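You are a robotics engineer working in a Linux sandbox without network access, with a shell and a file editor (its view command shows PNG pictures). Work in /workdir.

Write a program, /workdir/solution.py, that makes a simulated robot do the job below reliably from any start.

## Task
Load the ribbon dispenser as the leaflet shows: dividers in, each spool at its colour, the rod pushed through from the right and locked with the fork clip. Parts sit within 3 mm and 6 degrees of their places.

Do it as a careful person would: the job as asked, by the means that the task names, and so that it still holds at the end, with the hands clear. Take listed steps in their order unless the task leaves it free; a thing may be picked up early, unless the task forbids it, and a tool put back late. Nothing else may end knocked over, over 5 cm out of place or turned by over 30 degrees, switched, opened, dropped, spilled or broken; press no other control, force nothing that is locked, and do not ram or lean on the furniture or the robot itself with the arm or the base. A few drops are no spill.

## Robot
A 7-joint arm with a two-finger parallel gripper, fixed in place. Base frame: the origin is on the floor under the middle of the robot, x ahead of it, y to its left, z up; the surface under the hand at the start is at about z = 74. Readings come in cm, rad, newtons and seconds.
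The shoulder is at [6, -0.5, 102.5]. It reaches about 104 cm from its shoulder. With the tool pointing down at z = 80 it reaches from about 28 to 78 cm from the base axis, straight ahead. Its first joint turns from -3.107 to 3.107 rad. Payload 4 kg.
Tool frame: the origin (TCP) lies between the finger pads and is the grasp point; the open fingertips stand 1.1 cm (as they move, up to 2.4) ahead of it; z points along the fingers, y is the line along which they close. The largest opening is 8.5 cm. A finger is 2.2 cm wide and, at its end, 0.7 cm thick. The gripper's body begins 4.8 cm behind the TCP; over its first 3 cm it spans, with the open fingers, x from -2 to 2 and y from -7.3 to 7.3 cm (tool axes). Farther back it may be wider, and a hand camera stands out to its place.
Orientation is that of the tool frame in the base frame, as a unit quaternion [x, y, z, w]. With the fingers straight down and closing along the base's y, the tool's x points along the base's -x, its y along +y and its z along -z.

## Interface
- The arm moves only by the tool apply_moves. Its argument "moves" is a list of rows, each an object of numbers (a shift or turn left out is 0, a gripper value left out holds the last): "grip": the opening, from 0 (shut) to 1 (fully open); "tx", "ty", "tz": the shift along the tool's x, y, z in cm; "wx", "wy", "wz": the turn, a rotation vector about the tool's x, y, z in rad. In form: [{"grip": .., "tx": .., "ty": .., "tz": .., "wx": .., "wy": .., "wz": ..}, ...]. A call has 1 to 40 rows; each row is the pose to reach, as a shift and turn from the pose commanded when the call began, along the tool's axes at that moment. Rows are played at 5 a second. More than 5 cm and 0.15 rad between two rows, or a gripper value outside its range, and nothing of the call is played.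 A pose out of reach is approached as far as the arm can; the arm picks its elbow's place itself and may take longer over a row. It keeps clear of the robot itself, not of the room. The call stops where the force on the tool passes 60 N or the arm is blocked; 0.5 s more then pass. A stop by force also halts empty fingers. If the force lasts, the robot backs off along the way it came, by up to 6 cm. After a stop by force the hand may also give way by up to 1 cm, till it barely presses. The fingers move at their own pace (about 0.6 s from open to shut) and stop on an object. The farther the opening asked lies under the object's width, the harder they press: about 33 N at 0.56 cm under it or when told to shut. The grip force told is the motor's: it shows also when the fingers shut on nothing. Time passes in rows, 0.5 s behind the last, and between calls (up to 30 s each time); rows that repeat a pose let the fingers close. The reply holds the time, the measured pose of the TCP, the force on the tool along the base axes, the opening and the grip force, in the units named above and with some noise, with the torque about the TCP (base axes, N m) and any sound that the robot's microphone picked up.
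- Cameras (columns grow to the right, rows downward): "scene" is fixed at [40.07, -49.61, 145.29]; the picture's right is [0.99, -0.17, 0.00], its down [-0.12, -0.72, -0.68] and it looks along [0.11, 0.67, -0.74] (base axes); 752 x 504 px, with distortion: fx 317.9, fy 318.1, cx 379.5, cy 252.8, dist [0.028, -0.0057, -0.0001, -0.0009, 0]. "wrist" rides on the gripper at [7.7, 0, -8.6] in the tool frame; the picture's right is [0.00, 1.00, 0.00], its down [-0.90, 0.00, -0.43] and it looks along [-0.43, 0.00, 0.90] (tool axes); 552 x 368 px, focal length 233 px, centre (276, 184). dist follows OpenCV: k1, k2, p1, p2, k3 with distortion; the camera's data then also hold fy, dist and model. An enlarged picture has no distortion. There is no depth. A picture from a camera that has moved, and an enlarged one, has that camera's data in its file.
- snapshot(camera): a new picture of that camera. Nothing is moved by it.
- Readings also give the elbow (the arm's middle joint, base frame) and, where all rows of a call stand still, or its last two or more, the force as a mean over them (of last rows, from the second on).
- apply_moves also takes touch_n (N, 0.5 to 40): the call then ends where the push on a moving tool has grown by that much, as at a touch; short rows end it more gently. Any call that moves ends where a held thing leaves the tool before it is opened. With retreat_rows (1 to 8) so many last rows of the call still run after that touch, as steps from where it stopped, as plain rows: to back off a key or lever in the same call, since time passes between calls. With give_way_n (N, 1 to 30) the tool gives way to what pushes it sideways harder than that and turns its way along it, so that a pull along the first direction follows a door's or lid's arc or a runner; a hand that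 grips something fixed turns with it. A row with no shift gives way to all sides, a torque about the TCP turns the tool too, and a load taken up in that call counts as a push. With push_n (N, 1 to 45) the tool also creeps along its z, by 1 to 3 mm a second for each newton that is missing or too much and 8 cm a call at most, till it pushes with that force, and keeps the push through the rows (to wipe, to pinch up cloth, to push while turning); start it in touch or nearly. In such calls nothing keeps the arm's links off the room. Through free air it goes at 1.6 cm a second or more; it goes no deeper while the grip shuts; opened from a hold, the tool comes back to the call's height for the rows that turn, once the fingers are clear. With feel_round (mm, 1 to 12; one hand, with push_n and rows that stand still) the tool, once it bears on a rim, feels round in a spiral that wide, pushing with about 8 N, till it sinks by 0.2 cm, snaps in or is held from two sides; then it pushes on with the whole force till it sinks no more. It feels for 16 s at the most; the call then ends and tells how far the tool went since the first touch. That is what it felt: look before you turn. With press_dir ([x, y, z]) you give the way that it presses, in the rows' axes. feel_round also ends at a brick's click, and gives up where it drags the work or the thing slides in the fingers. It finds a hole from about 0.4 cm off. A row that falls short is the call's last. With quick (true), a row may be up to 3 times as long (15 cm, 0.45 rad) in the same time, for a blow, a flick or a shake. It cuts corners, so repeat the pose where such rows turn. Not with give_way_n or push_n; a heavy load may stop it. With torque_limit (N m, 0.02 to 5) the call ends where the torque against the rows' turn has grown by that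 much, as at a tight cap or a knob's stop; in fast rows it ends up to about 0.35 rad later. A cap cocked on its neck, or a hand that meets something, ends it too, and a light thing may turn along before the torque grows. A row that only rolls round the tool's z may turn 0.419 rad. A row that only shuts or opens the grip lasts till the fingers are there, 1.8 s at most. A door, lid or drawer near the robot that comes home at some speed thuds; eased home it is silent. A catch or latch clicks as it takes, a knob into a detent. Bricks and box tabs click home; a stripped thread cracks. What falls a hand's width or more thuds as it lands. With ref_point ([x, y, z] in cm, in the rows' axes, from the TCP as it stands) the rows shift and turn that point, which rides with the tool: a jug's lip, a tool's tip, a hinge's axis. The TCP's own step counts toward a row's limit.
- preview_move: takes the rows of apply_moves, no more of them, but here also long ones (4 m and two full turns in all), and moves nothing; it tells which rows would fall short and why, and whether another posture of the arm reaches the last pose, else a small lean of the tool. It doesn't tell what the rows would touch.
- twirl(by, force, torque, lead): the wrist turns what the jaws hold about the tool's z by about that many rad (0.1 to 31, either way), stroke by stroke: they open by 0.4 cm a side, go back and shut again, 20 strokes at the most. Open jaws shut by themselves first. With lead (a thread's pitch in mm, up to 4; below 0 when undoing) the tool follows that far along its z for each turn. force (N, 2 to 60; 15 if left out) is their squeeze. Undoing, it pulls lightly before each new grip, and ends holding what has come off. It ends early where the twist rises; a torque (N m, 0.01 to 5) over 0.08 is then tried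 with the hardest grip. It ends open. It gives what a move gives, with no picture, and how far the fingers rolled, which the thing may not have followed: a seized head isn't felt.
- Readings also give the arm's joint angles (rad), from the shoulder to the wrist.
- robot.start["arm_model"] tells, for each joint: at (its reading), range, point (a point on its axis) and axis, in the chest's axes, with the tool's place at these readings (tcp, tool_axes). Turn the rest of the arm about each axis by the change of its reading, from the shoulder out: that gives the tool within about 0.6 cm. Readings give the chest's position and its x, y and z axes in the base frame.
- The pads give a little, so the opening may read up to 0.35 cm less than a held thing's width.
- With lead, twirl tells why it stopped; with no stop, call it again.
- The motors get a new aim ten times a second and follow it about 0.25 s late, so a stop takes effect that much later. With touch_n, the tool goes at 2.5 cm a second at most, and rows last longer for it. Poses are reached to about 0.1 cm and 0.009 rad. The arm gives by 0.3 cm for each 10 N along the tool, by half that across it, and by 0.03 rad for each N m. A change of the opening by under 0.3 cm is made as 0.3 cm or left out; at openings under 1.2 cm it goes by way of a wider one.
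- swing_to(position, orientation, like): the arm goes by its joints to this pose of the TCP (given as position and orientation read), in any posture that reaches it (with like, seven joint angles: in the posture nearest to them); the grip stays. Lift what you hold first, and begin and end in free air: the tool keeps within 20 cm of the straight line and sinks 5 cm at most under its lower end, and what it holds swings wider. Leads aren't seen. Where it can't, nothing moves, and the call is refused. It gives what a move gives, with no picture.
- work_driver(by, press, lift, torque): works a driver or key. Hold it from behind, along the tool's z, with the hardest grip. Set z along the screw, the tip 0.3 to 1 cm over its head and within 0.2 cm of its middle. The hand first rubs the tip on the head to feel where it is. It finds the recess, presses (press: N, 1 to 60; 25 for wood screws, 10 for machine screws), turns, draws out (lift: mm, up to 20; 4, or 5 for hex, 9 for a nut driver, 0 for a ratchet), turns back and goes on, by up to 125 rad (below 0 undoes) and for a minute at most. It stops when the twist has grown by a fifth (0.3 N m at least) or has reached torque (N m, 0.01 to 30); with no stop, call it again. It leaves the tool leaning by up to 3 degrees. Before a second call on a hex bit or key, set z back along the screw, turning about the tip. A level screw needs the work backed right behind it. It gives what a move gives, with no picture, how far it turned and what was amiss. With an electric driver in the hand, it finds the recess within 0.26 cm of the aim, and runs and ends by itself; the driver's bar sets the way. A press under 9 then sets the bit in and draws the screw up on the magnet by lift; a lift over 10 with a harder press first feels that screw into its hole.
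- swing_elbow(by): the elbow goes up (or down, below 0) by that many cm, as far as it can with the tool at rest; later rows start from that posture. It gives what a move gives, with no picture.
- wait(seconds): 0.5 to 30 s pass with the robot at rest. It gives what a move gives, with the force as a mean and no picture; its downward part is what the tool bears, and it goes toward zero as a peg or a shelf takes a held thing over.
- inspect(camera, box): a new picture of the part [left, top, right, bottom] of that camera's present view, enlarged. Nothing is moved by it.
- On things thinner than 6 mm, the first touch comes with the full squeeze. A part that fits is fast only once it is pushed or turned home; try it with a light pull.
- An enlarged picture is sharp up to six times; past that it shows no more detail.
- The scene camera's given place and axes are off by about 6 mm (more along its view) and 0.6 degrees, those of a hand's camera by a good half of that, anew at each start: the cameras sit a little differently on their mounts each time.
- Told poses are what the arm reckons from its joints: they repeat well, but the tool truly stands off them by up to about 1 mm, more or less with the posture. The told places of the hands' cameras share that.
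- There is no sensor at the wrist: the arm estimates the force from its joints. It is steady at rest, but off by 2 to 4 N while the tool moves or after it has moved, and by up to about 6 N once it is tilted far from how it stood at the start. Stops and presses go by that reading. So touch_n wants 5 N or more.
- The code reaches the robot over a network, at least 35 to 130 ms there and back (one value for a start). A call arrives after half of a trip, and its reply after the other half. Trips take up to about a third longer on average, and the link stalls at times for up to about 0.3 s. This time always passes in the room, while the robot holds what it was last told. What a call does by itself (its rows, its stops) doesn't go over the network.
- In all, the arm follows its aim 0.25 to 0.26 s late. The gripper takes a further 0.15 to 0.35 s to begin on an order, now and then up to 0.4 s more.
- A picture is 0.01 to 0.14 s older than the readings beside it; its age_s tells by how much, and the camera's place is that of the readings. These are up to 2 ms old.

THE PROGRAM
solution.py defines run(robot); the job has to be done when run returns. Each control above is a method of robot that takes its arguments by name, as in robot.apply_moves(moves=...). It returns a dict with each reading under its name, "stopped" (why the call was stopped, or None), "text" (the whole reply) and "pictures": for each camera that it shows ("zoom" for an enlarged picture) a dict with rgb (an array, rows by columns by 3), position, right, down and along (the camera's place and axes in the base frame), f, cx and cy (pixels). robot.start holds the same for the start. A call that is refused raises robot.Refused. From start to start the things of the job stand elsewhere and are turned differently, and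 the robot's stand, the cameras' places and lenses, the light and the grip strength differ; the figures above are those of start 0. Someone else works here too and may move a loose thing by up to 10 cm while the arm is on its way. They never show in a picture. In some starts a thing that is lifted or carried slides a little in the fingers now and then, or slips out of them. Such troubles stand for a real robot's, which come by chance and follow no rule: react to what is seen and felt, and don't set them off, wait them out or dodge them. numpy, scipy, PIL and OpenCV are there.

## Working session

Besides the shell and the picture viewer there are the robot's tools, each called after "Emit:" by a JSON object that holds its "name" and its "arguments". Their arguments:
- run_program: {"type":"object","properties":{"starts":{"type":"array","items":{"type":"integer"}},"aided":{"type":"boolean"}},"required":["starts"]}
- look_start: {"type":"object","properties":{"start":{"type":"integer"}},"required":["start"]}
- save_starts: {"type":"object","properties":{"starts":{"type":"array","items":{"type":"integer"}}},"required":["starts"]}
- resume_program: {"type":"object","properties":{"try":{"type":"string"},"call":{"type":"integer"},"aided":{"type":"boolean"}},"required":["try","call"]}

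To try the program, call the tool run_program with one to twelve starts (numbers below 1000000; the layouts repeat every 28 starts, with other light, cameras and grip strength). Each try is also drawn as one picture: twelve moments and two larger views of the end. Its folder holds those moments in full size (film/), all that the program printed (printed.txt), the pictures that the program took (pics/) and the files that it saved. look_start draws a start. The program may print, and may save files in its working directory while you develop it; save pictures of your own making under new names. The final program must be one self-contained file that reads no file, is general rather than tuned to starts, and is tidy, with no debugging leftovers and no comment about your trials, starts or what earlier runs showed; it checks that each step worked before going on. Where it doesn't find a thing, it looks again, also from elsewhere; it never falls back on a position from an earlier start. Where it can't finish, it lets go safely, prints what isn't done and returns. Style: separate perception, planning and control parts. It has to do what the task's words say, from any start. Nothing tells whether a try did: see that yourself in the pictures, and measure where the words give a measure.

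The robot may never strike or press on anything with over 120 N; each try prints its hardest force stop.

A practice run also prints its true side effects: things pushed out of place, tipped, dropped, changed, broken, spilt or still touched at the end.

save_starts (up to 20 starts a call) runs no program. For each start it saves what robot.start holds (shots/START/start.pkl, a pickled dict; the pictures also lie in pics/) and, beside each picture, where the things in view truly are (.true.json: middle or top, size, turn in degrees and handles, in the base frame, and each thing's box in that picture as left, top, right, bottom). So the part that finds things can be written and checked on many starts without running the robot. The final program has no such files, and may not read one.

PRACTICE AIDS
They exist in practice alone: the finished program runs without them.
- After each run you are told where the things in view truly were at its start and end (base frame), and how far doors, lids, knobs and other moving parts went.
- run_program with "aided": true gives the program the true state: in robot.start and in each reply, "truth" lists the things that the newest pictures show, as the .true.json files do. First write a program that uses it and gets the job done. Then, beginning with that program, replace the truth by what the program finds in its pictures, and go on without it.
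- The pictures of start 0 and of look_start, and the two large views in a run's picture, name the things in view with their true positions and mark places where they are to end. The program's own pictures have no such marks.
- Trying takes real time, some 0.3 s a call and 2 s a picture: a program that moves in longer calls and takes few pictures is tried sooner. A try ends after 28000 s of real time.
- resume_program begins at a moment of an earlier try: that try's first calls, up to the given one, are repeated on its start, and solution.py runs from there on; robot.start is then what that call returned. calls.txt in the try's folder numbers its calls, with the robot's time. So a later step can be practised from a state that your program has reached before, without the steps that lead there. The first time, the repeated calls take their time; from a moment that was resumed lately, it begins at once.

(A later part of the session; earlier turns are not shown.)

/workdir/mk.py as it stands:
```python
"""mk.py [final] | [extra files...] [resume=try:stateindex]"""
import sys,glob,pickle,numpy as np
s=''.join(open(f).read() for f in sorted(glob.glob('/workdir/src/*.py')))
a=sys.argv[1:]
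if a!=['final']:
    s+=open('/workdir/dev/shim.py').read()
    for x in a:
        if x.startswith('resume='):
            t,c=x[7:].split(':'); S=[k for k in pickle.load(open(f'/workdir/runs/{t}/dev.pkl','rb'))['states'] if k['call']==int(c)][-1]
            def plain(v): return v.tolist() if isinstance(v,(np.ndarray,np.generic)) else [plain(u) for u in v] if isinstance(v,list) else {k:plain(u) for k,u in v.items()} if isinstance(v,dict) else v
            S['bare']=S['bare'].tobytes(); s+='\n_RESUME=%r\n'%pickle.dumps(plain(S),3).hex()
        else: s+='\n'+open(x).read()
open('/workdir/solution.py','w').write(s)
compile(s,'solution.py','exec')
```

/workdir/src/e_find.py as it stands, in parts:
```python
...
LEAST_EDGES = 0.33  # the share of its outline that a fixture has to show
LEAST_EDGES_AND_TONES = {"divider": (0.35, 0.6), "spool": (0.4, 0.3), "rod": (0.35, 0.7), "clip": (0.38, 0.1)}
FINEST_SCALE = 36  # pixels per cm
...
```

```bash
cd /workdir && sed -i 's/"rod": (0.35, 0.7)/"rod": (0.38, 0.6)/' src/e_find.py && python3 mk.py final && awk 'length>120' solution.py | wc -l && sed -n 1,560p solution.py
```

```text
0
"""Loads a ribbon dispenser: dividers, spools by colour, the rod, and the fork clip that locks it.

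Perception fits models of the things to pictures of the hand's camera, planning
chooses grasps and places among them, and control moves the arm with a light
touch and checks each step.
"""

import re
from collections import defaultdict
from dataclasses import dataclass, replace
from functools import cached_property, lru_cache
from itertools import chain, cycle, product

import cv2
import numpy as np
from numpy.linalg import inv
from scipy import ndimage
from scipy.optimize import linear_sum_assignment
from scipy.spatial.transform import Rotation
# --------------------------------------------------------------------------
# Geometry: poses are 4 x 4 matrices, lengths are in cm
# --------------------------------------------------------------------------

EX, EY, EZ = np.eye(3)


def unit(v):
    v = np.asarray(v, float)
    return v / np.maximum(np.linalg.norm(v, axis=-1, keepdims=True), 1e-12)


def pose(R=None, t=(0, 0, 0)):
    T = np.eye(4)
    if R is not None:
        T[:3, :3] = R
    T[:3, 3] = t
    return T


def shift(x=0.0, y=0.0, z=0.0):
    return pose(None, (x, y, z))


def turn(axis, degrees):
    return pose(Rotation.from_rotvec(np.radians(degrees) * unit(axis)).as_matrix())


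def nudge(v):
    """The pose of a shift (first three numbers) and a rotation vector."""
    return pose(Rotation.from_rotvec(v[3:]).as_matrix(), v[:3])


def difference(T):
    """The inverse of nudge."""
    return np.r_[T[:3, 3], Rotation.from_matrix(T[:3, :3]).as_rotvec()]


def place(T, points):
    return np.asarray(points, float) @ T[:3, :3].T + T[:3, 3]


def moved(T, by):
    """The pose shifted along the base axes."""
    return pose(T[:3, :3], T[:3, 3] + by)


def raised(T, by):
    return moved(T, by * EZ)


def angle_between(a, b):
    return float(np.degrees(np.arccos(np.clip(unit(a) @ unit(b), -1, 1))))


def heading(v):
    return float(np.degrees(np.arctan2(v[1], v[0])))


class Solid:
    """A convex solid spanned by two rings of corners, painted in one tone."""

    def __init__(self, lower, upper, tone, rounded=False):
        lower, upper = np.asarray(lower, float), np.asarray(upper, float)
        self.tone = tone
        self.corners = np.vstack([lower, upper])
        self.middle = self.corners.mean(0)
        self.radius = np.linalg.norm(self.corners - self.middle, axis=1).max()
        n = len(lower)
        nxt, prv = np.roll(np.arange(n), -1), np.roll(np.arange(n), 1)
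        cap = unit(np.cross(lower[1] - lower[0], lower[2] - lower[1]))
        sides = unit(np.cross(lower[nxt] - lower, upper - lower))
        normals = np.vstack([sides, cap, cap])
        anchors = np.vstack([lower, lower[0], upper[0]])
        normals *= np.sign(np.sum(normals * (anchors - self.middle), 1))[:, None]
        self.normals, self.offsets = normals, np.sum(normals * anchors, 1)
        self.edges = []
        for i in range(n):
            self.edges += [(lower[i], lower[nxt[i]], normals[i], normals[n], True),
                           (upper[i], upper[nxt[i]], normals[i], normals[n + 1], True),
                           (lower[i], upper[i], normals[i], normals[prv[i]], not rounded)]
        self.faces = [np.array([lower[i], lower[nxt[i]], upper[nxt[i]], upper[i]])
                      for i in range(n)] + [lower, upper]

    def depth(self, points):
        """How far the points lie outside (below 0: inside)."""
        return (points @ self.normals.T - self.offsets).max(1)

    def blocks(self, points, eye):
        """Which of the points does the solid hide from the eye?"""
        hidden = np.zeros(len(points), bool)
        ray = eye - points
        near = np.linalg.norm(np.cross(unit(ray), self.middle - points), axis=1) < self.radius
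        if near.any():
            gap = self.offsets - points[near] @ self.normals.T
            rate = ray[near] @ self.normals.T
            t = gap / np.where(np.abs(rate) < 1e-9, 1e-9, rate)
            enter = np.where(rate < -1e-9, t, 0.0).max(1)
            leave = np.where(rate >= -1e-9, t, 1.0).min(1)
            hidden[near] = enter < leave
        return hidden


def _lift(outline, axis, at):
    return np.insert(np.asarray(outline, float), axis, at, axis=1)


def prism(outline, axis, lo, hi, tone):
    return Solid(_lift(outline, axis, lo), _lift(outline, axis, hi), tone)


def box(x0, x1, y0, y1, z0, z1, tone):
    return prism([(x0, y0), (x1, y0), (x1, y1), (x0, y1)], 2, z0, z1, tone)


def circle(radius, centre=(0, 0), n=32):
    a = 2 * np.pi * (np.arange(n) + 0.5) / n
    return np.asarray(centre) + radius * np.c_[np.cos(a), np.sin(a)]


def cone(axis, lo, hi, r_lo, r_hi, tone, n=32):
    return Solid(_lift(circle(r_lo, n=n), axis, lo), _lift(circle(r_hi, n=n), axis, hi),
                 tone, rounded=True)


def ring(axis, at, facing, centre, radius):
    """A circle drawn on a face: the edge of a dot or of a hole."""
    points = _lift(circle(radius, centre, 16), axis, at)
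    normal = np.eye(3)[axis] * facing
    return [(a, b, normal, normal, True) for a, b in zip(points, np.roll(points, -1, 0))]


def mirrored(outline):
    """An outline completed by its mirror image in the first coordinate."""
    return list(outline) + [(-a, b) for a, b in reversed(outline)]


class Shape:
    """Solids and drawn lines, with points spread along their edges and faces."""

    def __init__(self, solids, lines=(), step=0.25):
        self.solids = solids
        self.corners = np.vstack([s.corners for s in solids])
        self.low, self.high = self.corners.min(0), self.corners.max(0)
        self.middle = (self.low + self.high) / 2
        self.radius = np.linalg.norm(self.corners - self.middle, axis=1).max()
        self._sample_edges(lines, step)
        self._sample_faces(max(2 * step, 0.4))
        self.cloud = np.vstack([self.point[self.convex], self.skin])

    def _sample_edges(self, lines, step):
        rows = []
        groups = [(s.edges, s.tone) for s in self.solids] + [(lines, "line")]
        for edges, tone in groups:
            for a, b, n1, n2, sharp in edges:
                length = np.linalg.norm(b - a)
                count = int(round(length / step)) or int(length > 0.3 * step)
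                rows += [(a + (b - a) * (k + 0.5) / count, (b - a) / length, n1, n2, sharp, tone)
                         for k in range(count)]
        point, along, n1, n2, sharp, tone = (np.array(c) for c in zip(*rows))
        plus, minus = unit(n1 + n2), unit(n1 - n2)
        outer, left, right = (self.depth(point + 0.02 * d) < 0 for d in (plus, minus, -minus))
        drawn = tone == "line"
        convex = ~outer & ~left & ~right
        concave = sharp & outer & (left != right)
        keep = convex | concave | drawn
        away = np.where(concave[:, None], np.where(left[:, None], -minus, minus), plus)
        self.point, self.along, self.n1, self.n2 = point[keep], along[keep], n1[keep], n2[keep]
        self.sharp, self.tone, self.away = sharp[keep], tone[keep], away[keep]
        self.convex = (convex & ~drawn)[keep]

    def _sample_faces(self, step):
        rng = np.random.default_rng(0)
        points, normals, tones = [], [], []
        for solid in self.solids:
            for face, normal in zip(solid.faces, solid.normals):
                for b, c in zip(face[1:-1], face[2:]):
                    area = np.linalg.norm(np.cross(b - face[0], c - face[0])) / 2
                    weights = rng.dirichlet([1, 1, 1], int(area / step ** 2 + rng.random()))
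                    points += list(weights @ np.array([face[0], b, c]))
                    normals += [normal] * len(weights)
                    tones += [solid.tone] * len(weights)
        points, normals = np.array(points), np.array(normals)
        keep = self.depth(points + 0.02 * normals) > 0
        self.skin, self.skin_normal, self.skin_tone = points[keep], normals[keep], np.array(tones)[keep]

    def depth(self, points):
        return np.min([s.depth(points) for s in self.solids], axis=0)

    def nearest(self, points, limit):
        """About how near the nearest of the points comes, if that is under the limit."""
        points = points[np.all((points > self.low - limit) & (points < self.high + limit), axis=1)]
        return min(self.depth(points).min(), limit) if len(points) else limit

    def blocks(self, points, eye):
        return np.any([s.blocks(points, eye) for s in self.solids], axis=0)


# --------------------------------------------------------------------------
# The things of the job and the hand, as shapes
#
# Every shape has z up and y along the rod's line. The dispenser's origin is
# on the table under its middle dot, and its y points from the end that takes
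# the rod (the leaflet's right) to the end with the guide for the clip.
# --------------------------------------------------------------------------

TABLE_Z = 74.0
COLOURS = ("red", "yellow", "green", "blue", "pink")
PITCH = 2.85
FLOOR_Z, HOLE_Z, WALL_TOP, GUIDE_TOP, SIDE_TOP = 1.46, 4.03, 5.84, 4.03, 2.96
WALL_IN, WALL_OUT, GUIDE_IN = 6.93, 7.72, 8.28
BAY_Y = [PITCH * k for k in (2, 1, 0, -1, -2)]
SLOT_Y = [PITCH * k for k in (1.5, 0.5, -0.5, -1.5)]
FLOOR_DOTS, FRONT_DOTS = [(0, FLOOR_Z + 0.05)], [(-4.0, 0.95), (-3.46, 2.18)]  # x and z
RACK_Y = [4.5 * k for k in (-2, -1, 0, 1, 2)]
REST_FLOOR, RACK_TOP, ROD_REST_Z = 0.59, 1.76, 2.45
DIVIDER_TOP, SPOOL_SEAT_Z, SPOOL_REST_Z = 5.4, 3.98, 3.05
SPOOL_RADIUS, SPOOL_HALF = 2.48, 1.115
KNOB_RADIUS, KNOB_LENGTH, ROD_LENGTH = 1.18, 2.52, 17.68
CLIP_HEAD, CLIP_BLADE, CLIP_Y = 1.61, 4.72, 7.97
LYING = {"divider": shift(0, 2.6, 0.185) @ turn(EX, 90), "spool": shift(z=SPOOL_HALF) @ turn(EX, 90),
         "rod": shift(0, -7, KNOB_RADIUS - 0.03) @ turn(EX, -2.4), "clip": shift(0, 0, 0.58) @ turn(EX, 85.5)}


def dispenser_shape():
    wall = mirrored([(3.41, FLOOR_Z), (3.41, SIDE_TOP), (1.4, WALL_TOP)])
    block = mirrored([(1.18, FLOOR_Z), (1.18, 2.66), (1.11, SIDE_TOP)])
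    solids = [box(-4.53, 4.53, -9.9, 10.4, 0.3, 0.9, "dark"),
              box(-3.41, 3.41, -WALL_OUT, 9.01, 0.9, FLOOR_Z, "white")]
    lines = []
    for s in (-1, 1):
        solids += [prism(wall, 1, s * WALL_IN, s * WALL_OUT, "white"),
                   box(s * 3.01, s * 3.41, -WALL_IN, WALL_IN, FLOOR_Z, SIDE_TOP, "white"),
                   box(s * 0.88, s * 2.1, GUIDE_IN, 8.675, FLOOR_Z, GUIDE_TOP, "white"),
                   box(s * 1.56, s * 2.1, WALL_OUT, GUIDE_IN, FLOOR_Z, GUIDE_TOP - 0.1, "white")]
        solids += [prism([(y + a, b) for a, b in block], 0, s * 2.61, s * 3.01, "white")
                   for y in BAY_Y]
        lines += ring(1, s * WALL_OUT, s, (0, HOLE_Z), 0.585)
        lines += ring(1, s * WALL_IN, -s, (0, HOLE_Z), 0.585)
    for y in BAY_Y:
        lines += ring(2, FLOOR_Z + 0.02, 1, (0, y), 0.745)
        lines += ring(2, 0.92, 1, (-4.0, y), 0.475)
        lines += ring(0, -3.43, -1, (y, 2.18), 0.575)
    return Shape(solids, lines, step=0.3)


def divider_shape():
    foot = mirrored([(2.7, 0), (2.925, 0.25), (2.925, 1.46), (1.19, 3.37)])
    solids = [prism(foot, 1, -0.185, 0.185, "black"),
              box(-1.19, 1.19, -0.185, 0.185, 3.37, DIVIDER_TOP, "black")]
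    lines = [e for s in (-1, 1) for e in ring(1, s * 0.185, s, (0, 2.56), 0.675)]
    return Shape(solids, lines, step=0.12)


def spool_shape(colour):
    solids = [cone(1, -0.94, 0.94, 2.37, 2.37, colour)]
    lines = []
    for s in (-1, 1):
        solids.append(cone(1, s * 0.94, s * SPOOL_HALF, SPOOL_RADIUS, SPOOL_RADIUS, "mixed"))
        for radius in (0.64, 1.11, 1.9):
            lines += ring(1, s * SPOOL_HALF, s, (0, 0), radius)
    shape = Shape(solids, lines, step=0.25)
    on_label = np.abs(np.hypot(shape.skin[:, 0], shape.skin[:, 2]) - 1.5) < 0.3
    shape.skin_tone[on_label] = colour
    return shape


def rod_shape():
    knob = [(-KNOB_LENGTH, 1.03), (-2.37, KNOB_RADIUS), (-0.15, KNOB_RADIUS), (0, 1.03)]
    shaft = [(0, 0.5), (15.02, 0.5), (15.49, 0.285), (16.28, 0.285)]
    point = [(16.28, 0.5), (16.6, 0.5), (ROD_LENGTH, 0.13)]
    return Shape([cone(1, a, b, ra, rb, tone, n=20)
                  for profile, tone in ((knob, "black"), (shaft, "metal"), (point, "metal"))
                  for (a, ra), (b, rb) in zip(profile, profile[1:])], step=0.18)


def clip_shape():
    prong = [(0.37, -1.845), (1.48, -1.845), (1.48, -4.44), (1.29, -CLIP_BLADE),
             (0.65, -CLIP_BLADE), (0.37, -4.23)]
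    solids = [box(-1.48, 1.48, -0.58, 0.58, 0, CLIP_HEAD, "orange"),
              box(-1.48, 1.48, -0.21, 0.21, -1.845, 0, "orange")]
    solids += [prism([(s * a, b) for a, b in prong], 1, -0.21, 0.21, "orange") for s in (-1, 1)]
    return Shape(solids, step=0.15)


def rack_shape():
    ends = [-11.2] + [y + s * 0.31 for y in RACK_Y for s in (-1, 1)] + [11.2]
    return Shape([box(-3.59, 3.59, -11.2, 11.2, 0, REST_FLOOR, "grey")]
                 + [box(-2.49, 2.49, a, b, REST_FLOOR, RACK_TOP, "grey")
                    for a, b in zip(ends[::2], ends[1::2])], step=0.4)


def spool_rest_shape():
    return Shape([box(-2.58, 2.58, -13.5, 13.5, 0, REST_FLOOR, "grey")]
                 + [box(s * 1.84, s * 2.58, -13.5, 13.5, REST_FLOOR, 1.18, "grey")
                    for s in (-1, 1)], step=0.4)


def rod_rest_shape():
    solids = [box(-1.99, 1.99, -7.5, 7.5, 0, REST_FLOOR, "grey")]
    for a, b in ((-7.5, -6.3), (4.8, 6.0)):
        solids.append(box(-0.65, 0.65, a, b, REST_FLOOR, ROD_REST_Z - 0.45, "grey"))
        solids += [box(s * 0.65, s * 1.99, a, b, REST_FLOOR, 2.78, "grey") for s in (-1, 1)]
    return Shape(solids, step=0.4)


def finger_reach(width):
    """How far the fingertips stand ahead of the TCP at this opening."""
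    return float(np.sqrt(5.75 ** 2 - (width / 2 - 0.57) ** 2)) - 3.33


def link(a, b, half_thickness, half_width):
    along = unit(np.subtract(b, a)) * half_thickness
    across = np.array([-along[1], along[0]])
    a, b = a - along, b + along
    return prism([a + across, b + across, b - across, a - across], 0, -half_width, half_width, "hand")


def finger_solids(width):
    tip, h = finger_reach(width), width / 2
    solids = []
    for s in (-1, 1):
        back = [(s * (h + a), tip - b) for a, b in ((0.65, 0.6), (1.2, 1.0), (1.4, 3.75), (0.65, 3.75))]
        knuckle, elbow = (s * (h + 0.75), tip - 4.45), (s * (h + 2.55), tip - 5.0)
        solids += [box(-1.09, 1.09, s * h, s * (h + 0.65), tip - 3.75, tip, "hand"), prism(back, 0, -0.8, 0.8, "hand"),
                   link((s * 1.32, -7.75), knuckle, 0.6, 1.95), link(knuckle, elbow, 0.65, 1.35),
                   link(elbow, (s * (5.6 + h / 7), -6.3 - h / 2), 0.7, 1.35),
                   prism(mirrored([(1.1, 0), (1.75, s * 1.2), (1.75, s * 3)]), 2, -7, -5, "hand")]
    return solids + [box(-3.4, 3.4, -3.8, 3.8, -10, -6.8, "hand")]


@lru_cache(maxsize=None)
def _hand_shapes(width):
    body = [cone(2, -13, -8.2, 4.2, 3.8, "hand", n=12), cone(2, -31, -13, 4.8, 4.7, "hand", n=12),
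            box(3.0, 9.7, -1.8, 1.8, -12.2, -8.2, "hand"), box(-7.3, -3.0, -1.8, 1.8, -13, -8, "hand"),
            box(3.0, 7.5, -4.7, 4.7, -16.5, -13.5, "hand")]
    return Shape(finger_solids(width), step=0.3), Shape(body, step=1.0)


def fingers_shape(width):
    return _hand_shapes(round(min(max(width, 0.0), 8.5), 1))[0]


def hand_body_shape():
    return _hand_shapes(8.5)[1]


def on_table(T):
    return raised(T, TABLE_Z - T[2, 3])


def clearance(shape, T, placed, limit=1.0):
    """About how far a placed shape keeps from the table and from the others, up to a limit."""
    points = place(T, shape.cloud)
    gaps = [points[:, 2].min() - TABLE_Z, limit]
    for other, U in placed:
        if np.linalg.norm(place(T, shape.middle) - place(U, other.middle)) < shape.radius + other.radius + limit:
            gaps += [other.nearest(place(inv(U), points), limit),
                     shape.nearest(place(inv(T) @ U, other.cloud), limit)]
    return float(min(gaps))


def overlaps(shape, T, placed):
    """Does a placed shape take up much of the room of one of the others?"""
    core = place(T, shape.skin - 0.17 * shape.skin_normal)
    return any(np.mean(other.depth(place(inv(U), core)) < 0.05) > 0.3 for other, U in placed)


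DISPENSER, DIVIDER, ROD, CLIP = dispenser_shape(), divider_shape(), rod_shape(), clip_shape()
RACK, SPOOL_REST, ROD_REST = rack_shape(), spool_rest_shape(), rod_rest_shape()
SPOOLS = {colour: spool_shape(colour) for colour in COLOURS}


# --------------------------------------------------------------------------
# Perception, part 1: pictures of the hand's camera and the tones in them
# --------------------------------------------------------------------------

CAMERA_MOUNT = pose(np.array([[0, 1, 0], [-0.9023, 0, -0.4311], [-0.4311, 0, 0.9023]]).T,
                    (7.7, 0, -8.6))
WOOD_RGB = np.array([190, 150, 95]) / 255
# tone: (hue from, hue to, saturation from, saturation to), under a light that shows WOOD_RGB
CHROMA = {"red": (-9, 10, 0.5, 2), "orange": (11, 38, 0.48, 2), "yellow": (41, 66, 0.54, 2),
          "green": (85, 165, 0.3, 2), "blue": (195, 250, 0.4, 2), "pink": (-50, -3, 0.2, 0.6),
          "wood": (22, 52, 0.31, 0.68)}
VAGUE_TONES = ("mixed", "metal")


def ramp(x, zero, one):
    return np.clip((x - zero) / (one - zero), 0, 1)


def wood_gains(rgb):
    """Channel gains that give the table, which fills most of the picture, its usual colour."""
    pixels = cv2.blur(rgb[:220], (5, 5)).reshape(-1, 3) / 255
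    red, green, blue = pixels.T
    woody = (red > 0.25) & (blue < 0.85 * red) & (blue > 0.2 * red) & (green > 1.08 * blue)
    if woody.mean() < 0.1:
        return np.ones(3)
    unclipped = woody & (red <= max(0.93, np.percentile(red[woody], 10)))
    gains = np.median(WOOD_RGB / WOOD_RGB[1] * green[unclipped, None] / pixels[unclipped], axis=0)
    return gains * WOOD_RGB[1] / np.median(green[woody])


def edge_directions(image, faint):
    """Two layers that tell the direction of the edge at each pixel, whichever side is brighter."""
    gx, gy = (np.atleast_3d(cv2.Sobel(image, cv2.CV_32F, k, 1 - k, scale=1 / 8)) for k in (1, 0))
    xx, yy, xy = (gx * gx).sum(2), (gy * gy).sum(2), (gx * gy).sum(2)
    return np.dstack([xx - yy, 2 * xy]) / (xx + yy + faint ** 2)[..., None]


class View:
    """One picture, with the places of the camera and of the hand when it was taken."""

    def __init__(self, image, focal, centre, tool, width, mount):
        self.image, self.focal, self.centre = image, focal, np.asarray(centre, float)
        self.tool, self.width, self.camera = tool, width, tool @ mount
        self.size = np.array(image.shape[1::-1])
        self._tones = {}

    @property
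    def eye(self):
        return self.camera[:3, 3]

    @property
    def hand(self):
        return fingers_shape(self.width), self.tool

    def project(self, points):
        p = place(inv(self.camera), points)
        return self.centre + self.focal * p[..., :2] / np.maximum(p[..., 2:], 0.1)

    def shows(self, pixels, border=3):
        return np.all((pixels > border) & (pixels < self.size - 1 - border), axis=-1)

    def at_height(self, pixel, z):
        """The point at height z that is seen in this pixel."""
        ray = self.camera[:3, :3] @ np.r_[(pixel - self.centre) / self.focal, 1]
        return self.eye + ray * (z - self.eye[2]) / min(ray[2], -0.05)

    def pixels_per_cm(self, point):
        return self.focal / max(place(inv(self.camera), point)[2], 1.0)

    def reduced(self, factor):
        if factor > 0.9:
            return self
        image = cv2.resize(self.image, None, fx=factor, fy=factor, interpolation=cv2.INTER_AREA)
        return View(image, self.focal * factor, (self.centre + 0.5) * factor - 0.5,
                    self.tool, self.width, inv(self.tool) @ self.camera)

    @cached_property
    def shades(self):
        """The picture on a scale on which edges count alike in light and in shade."""
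        return np.sqrt(cv2.GaussianBlur(self.image, (0, 0), 0.7) + 0.02)

    @cached_property
    def hsv(self):
        return cv2.split(cv2.cvtColor(cv2.GaussianBlur(self.image, (0, 0), 0.7), cv2.COLOR_RGB2HSV))

    @cached_property
    def grain(self):
        return edge_directions(self.shades, 0.025)

    def tone(self, name):
        """How much each pixel looks like this tone, from 0 to 1."""
        if name not in self._tones:
            self._tones[name] = self._likeness(name).astype(np.float32)
        return self._tones[name]

    def _likeness(self, name):
        hue, saturation, value = self.hsv
        if name in CHROMA:
            first, last, least, most = CHROMA[name]
            off = np.abs((hue - (first + last) / 2 + 180) % 360 - 180) - (last - first) / 2
            like = (ramp(off, 2.5, -2.5) * ramp(saturation, least - 0.05, least + 0.05)
                    * ramp(saturation, most + 0.05, most - 0.05) * ramp(value, 0.1, 0.2))
            if name == "orange":  # redder and richer than wood, which itself grows so in the shade
                warmth = (saturation - 0.5) / 0.1 + (35 - hue) / 4
                return like * ramp(warmth - 3 * ramp(value, 0.72, 0.5), 0.9, 1.7)
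            return like * (1 - self.tone("orange")) if name == "wood" else like
        plain = ramp(saturation * ramp(value, 0.05, 0.3), 0.42, 0.3)
        if name == "black":
            return plain * ramp(value, 0.52, 0.34)
        if name in ("grey", "dark"):
            return ramp(saturation, 0.32, 0.22) * ramp(value, 0.1, 0.2) * ramp(value, 0.95, 0.8)
        if name == "white":
            return ramp(saturation, 0.38, 0.28) * ramp(value, 0.45, 0.65)
        return 1 - self.tone("wood")

    def paint(self, shape, T, canvas=None, origin=(0, 0), value=lambda solid: 1):
        """Draw a placed shape's solids, the far ones first."""
        canvas = np.zeros(self.image.shape[:2], np.uint8) if canvas is None else canvas
        eye = place(inv(T), self.eye)
        for solid in sorted(shape.solids, key=lambda s: -np.abs(s.middle - eye) @ (0.001, 0.001, 1)):
            pixels = np.clip(self.project(place(T, solid.corners)) - origin, -2000, 2000)
            hull = cv2.convexHull(np.round(pixels * 8).astype(np.int32))
            cv2.fillConvexPoly(canvas, hull, value(solid), shift=3)
        return canvas

    def sample(self, layer, pixels):
        pixels = pixels.astype(np.float32)
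        return cv2.remap(layer, pixels[..., 0], pixels[..., 1], cv2.INTER_LINEAR,
                         borderMode=cv2.BORDER_REPLICATE)

    def unhidden(self, points, hiders):
        """Which of the points lie in the picture, clear of the hand and the placed shapes?"""
        seen = self.shows(self.project(points))
        for shape, T in [self.hand, *hiders]:
            if seen.any():
                back = inv(T)
                seen[seen] = ~shape.blocks(place(back, points[seen]), place(back, self.eye))
        return seen


# --------------------------------------------------------------------------
# Perception, part 2: fitting a shape's edges to pictures
# --------------------------------------------------------------------------

class Trace:
    """The visible edges of a placed shape in one view, and the steps of shade across them."""

    def __init__(self, view, shape, T, hiders, most=500):
        self.view = view
        towards = place(inv(T), view.eye) - shape.point
        first, second = (np.sum(n * towards, 1) > 0 for n in (shape.n1, shape.n2))
        outline = (first != second) & shape.convex
        drawn = np.where(shape.sharp, first | second | (~shape.convex & (shape.tone != "line")), outline)
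        index = np.flatnonzero(drawn & view.shows(view.project(place(T, shape.point))))
        index = index[np.random.default_rng(0).permutation(len(index))[:2 * most]]
        lifted = place(T, shape.point[index] + 0.04 * shape.away[index])
        index = index[view.unhidden(lifted, [(shape, T), *hiders])][:most]
        self.points, self.outline, self.tone = place(T, shape.point[index]), outline[index], shape.tone[index]
        self.pixels = view.project(self.points)
        along, away = (view.project(place(T, shape.point[index] + 0.01 * d[index])) - self.pixels
                       for d in (shape.along, shape.away))
        self.normal = unit(along)[:, ::-1] * (1, -1)
        self.normal[np.sum(self.normal * away, 1) < 0] *= -1

    def __len__(self):
        return len(self.points)

    def slopes(self, frame):
```

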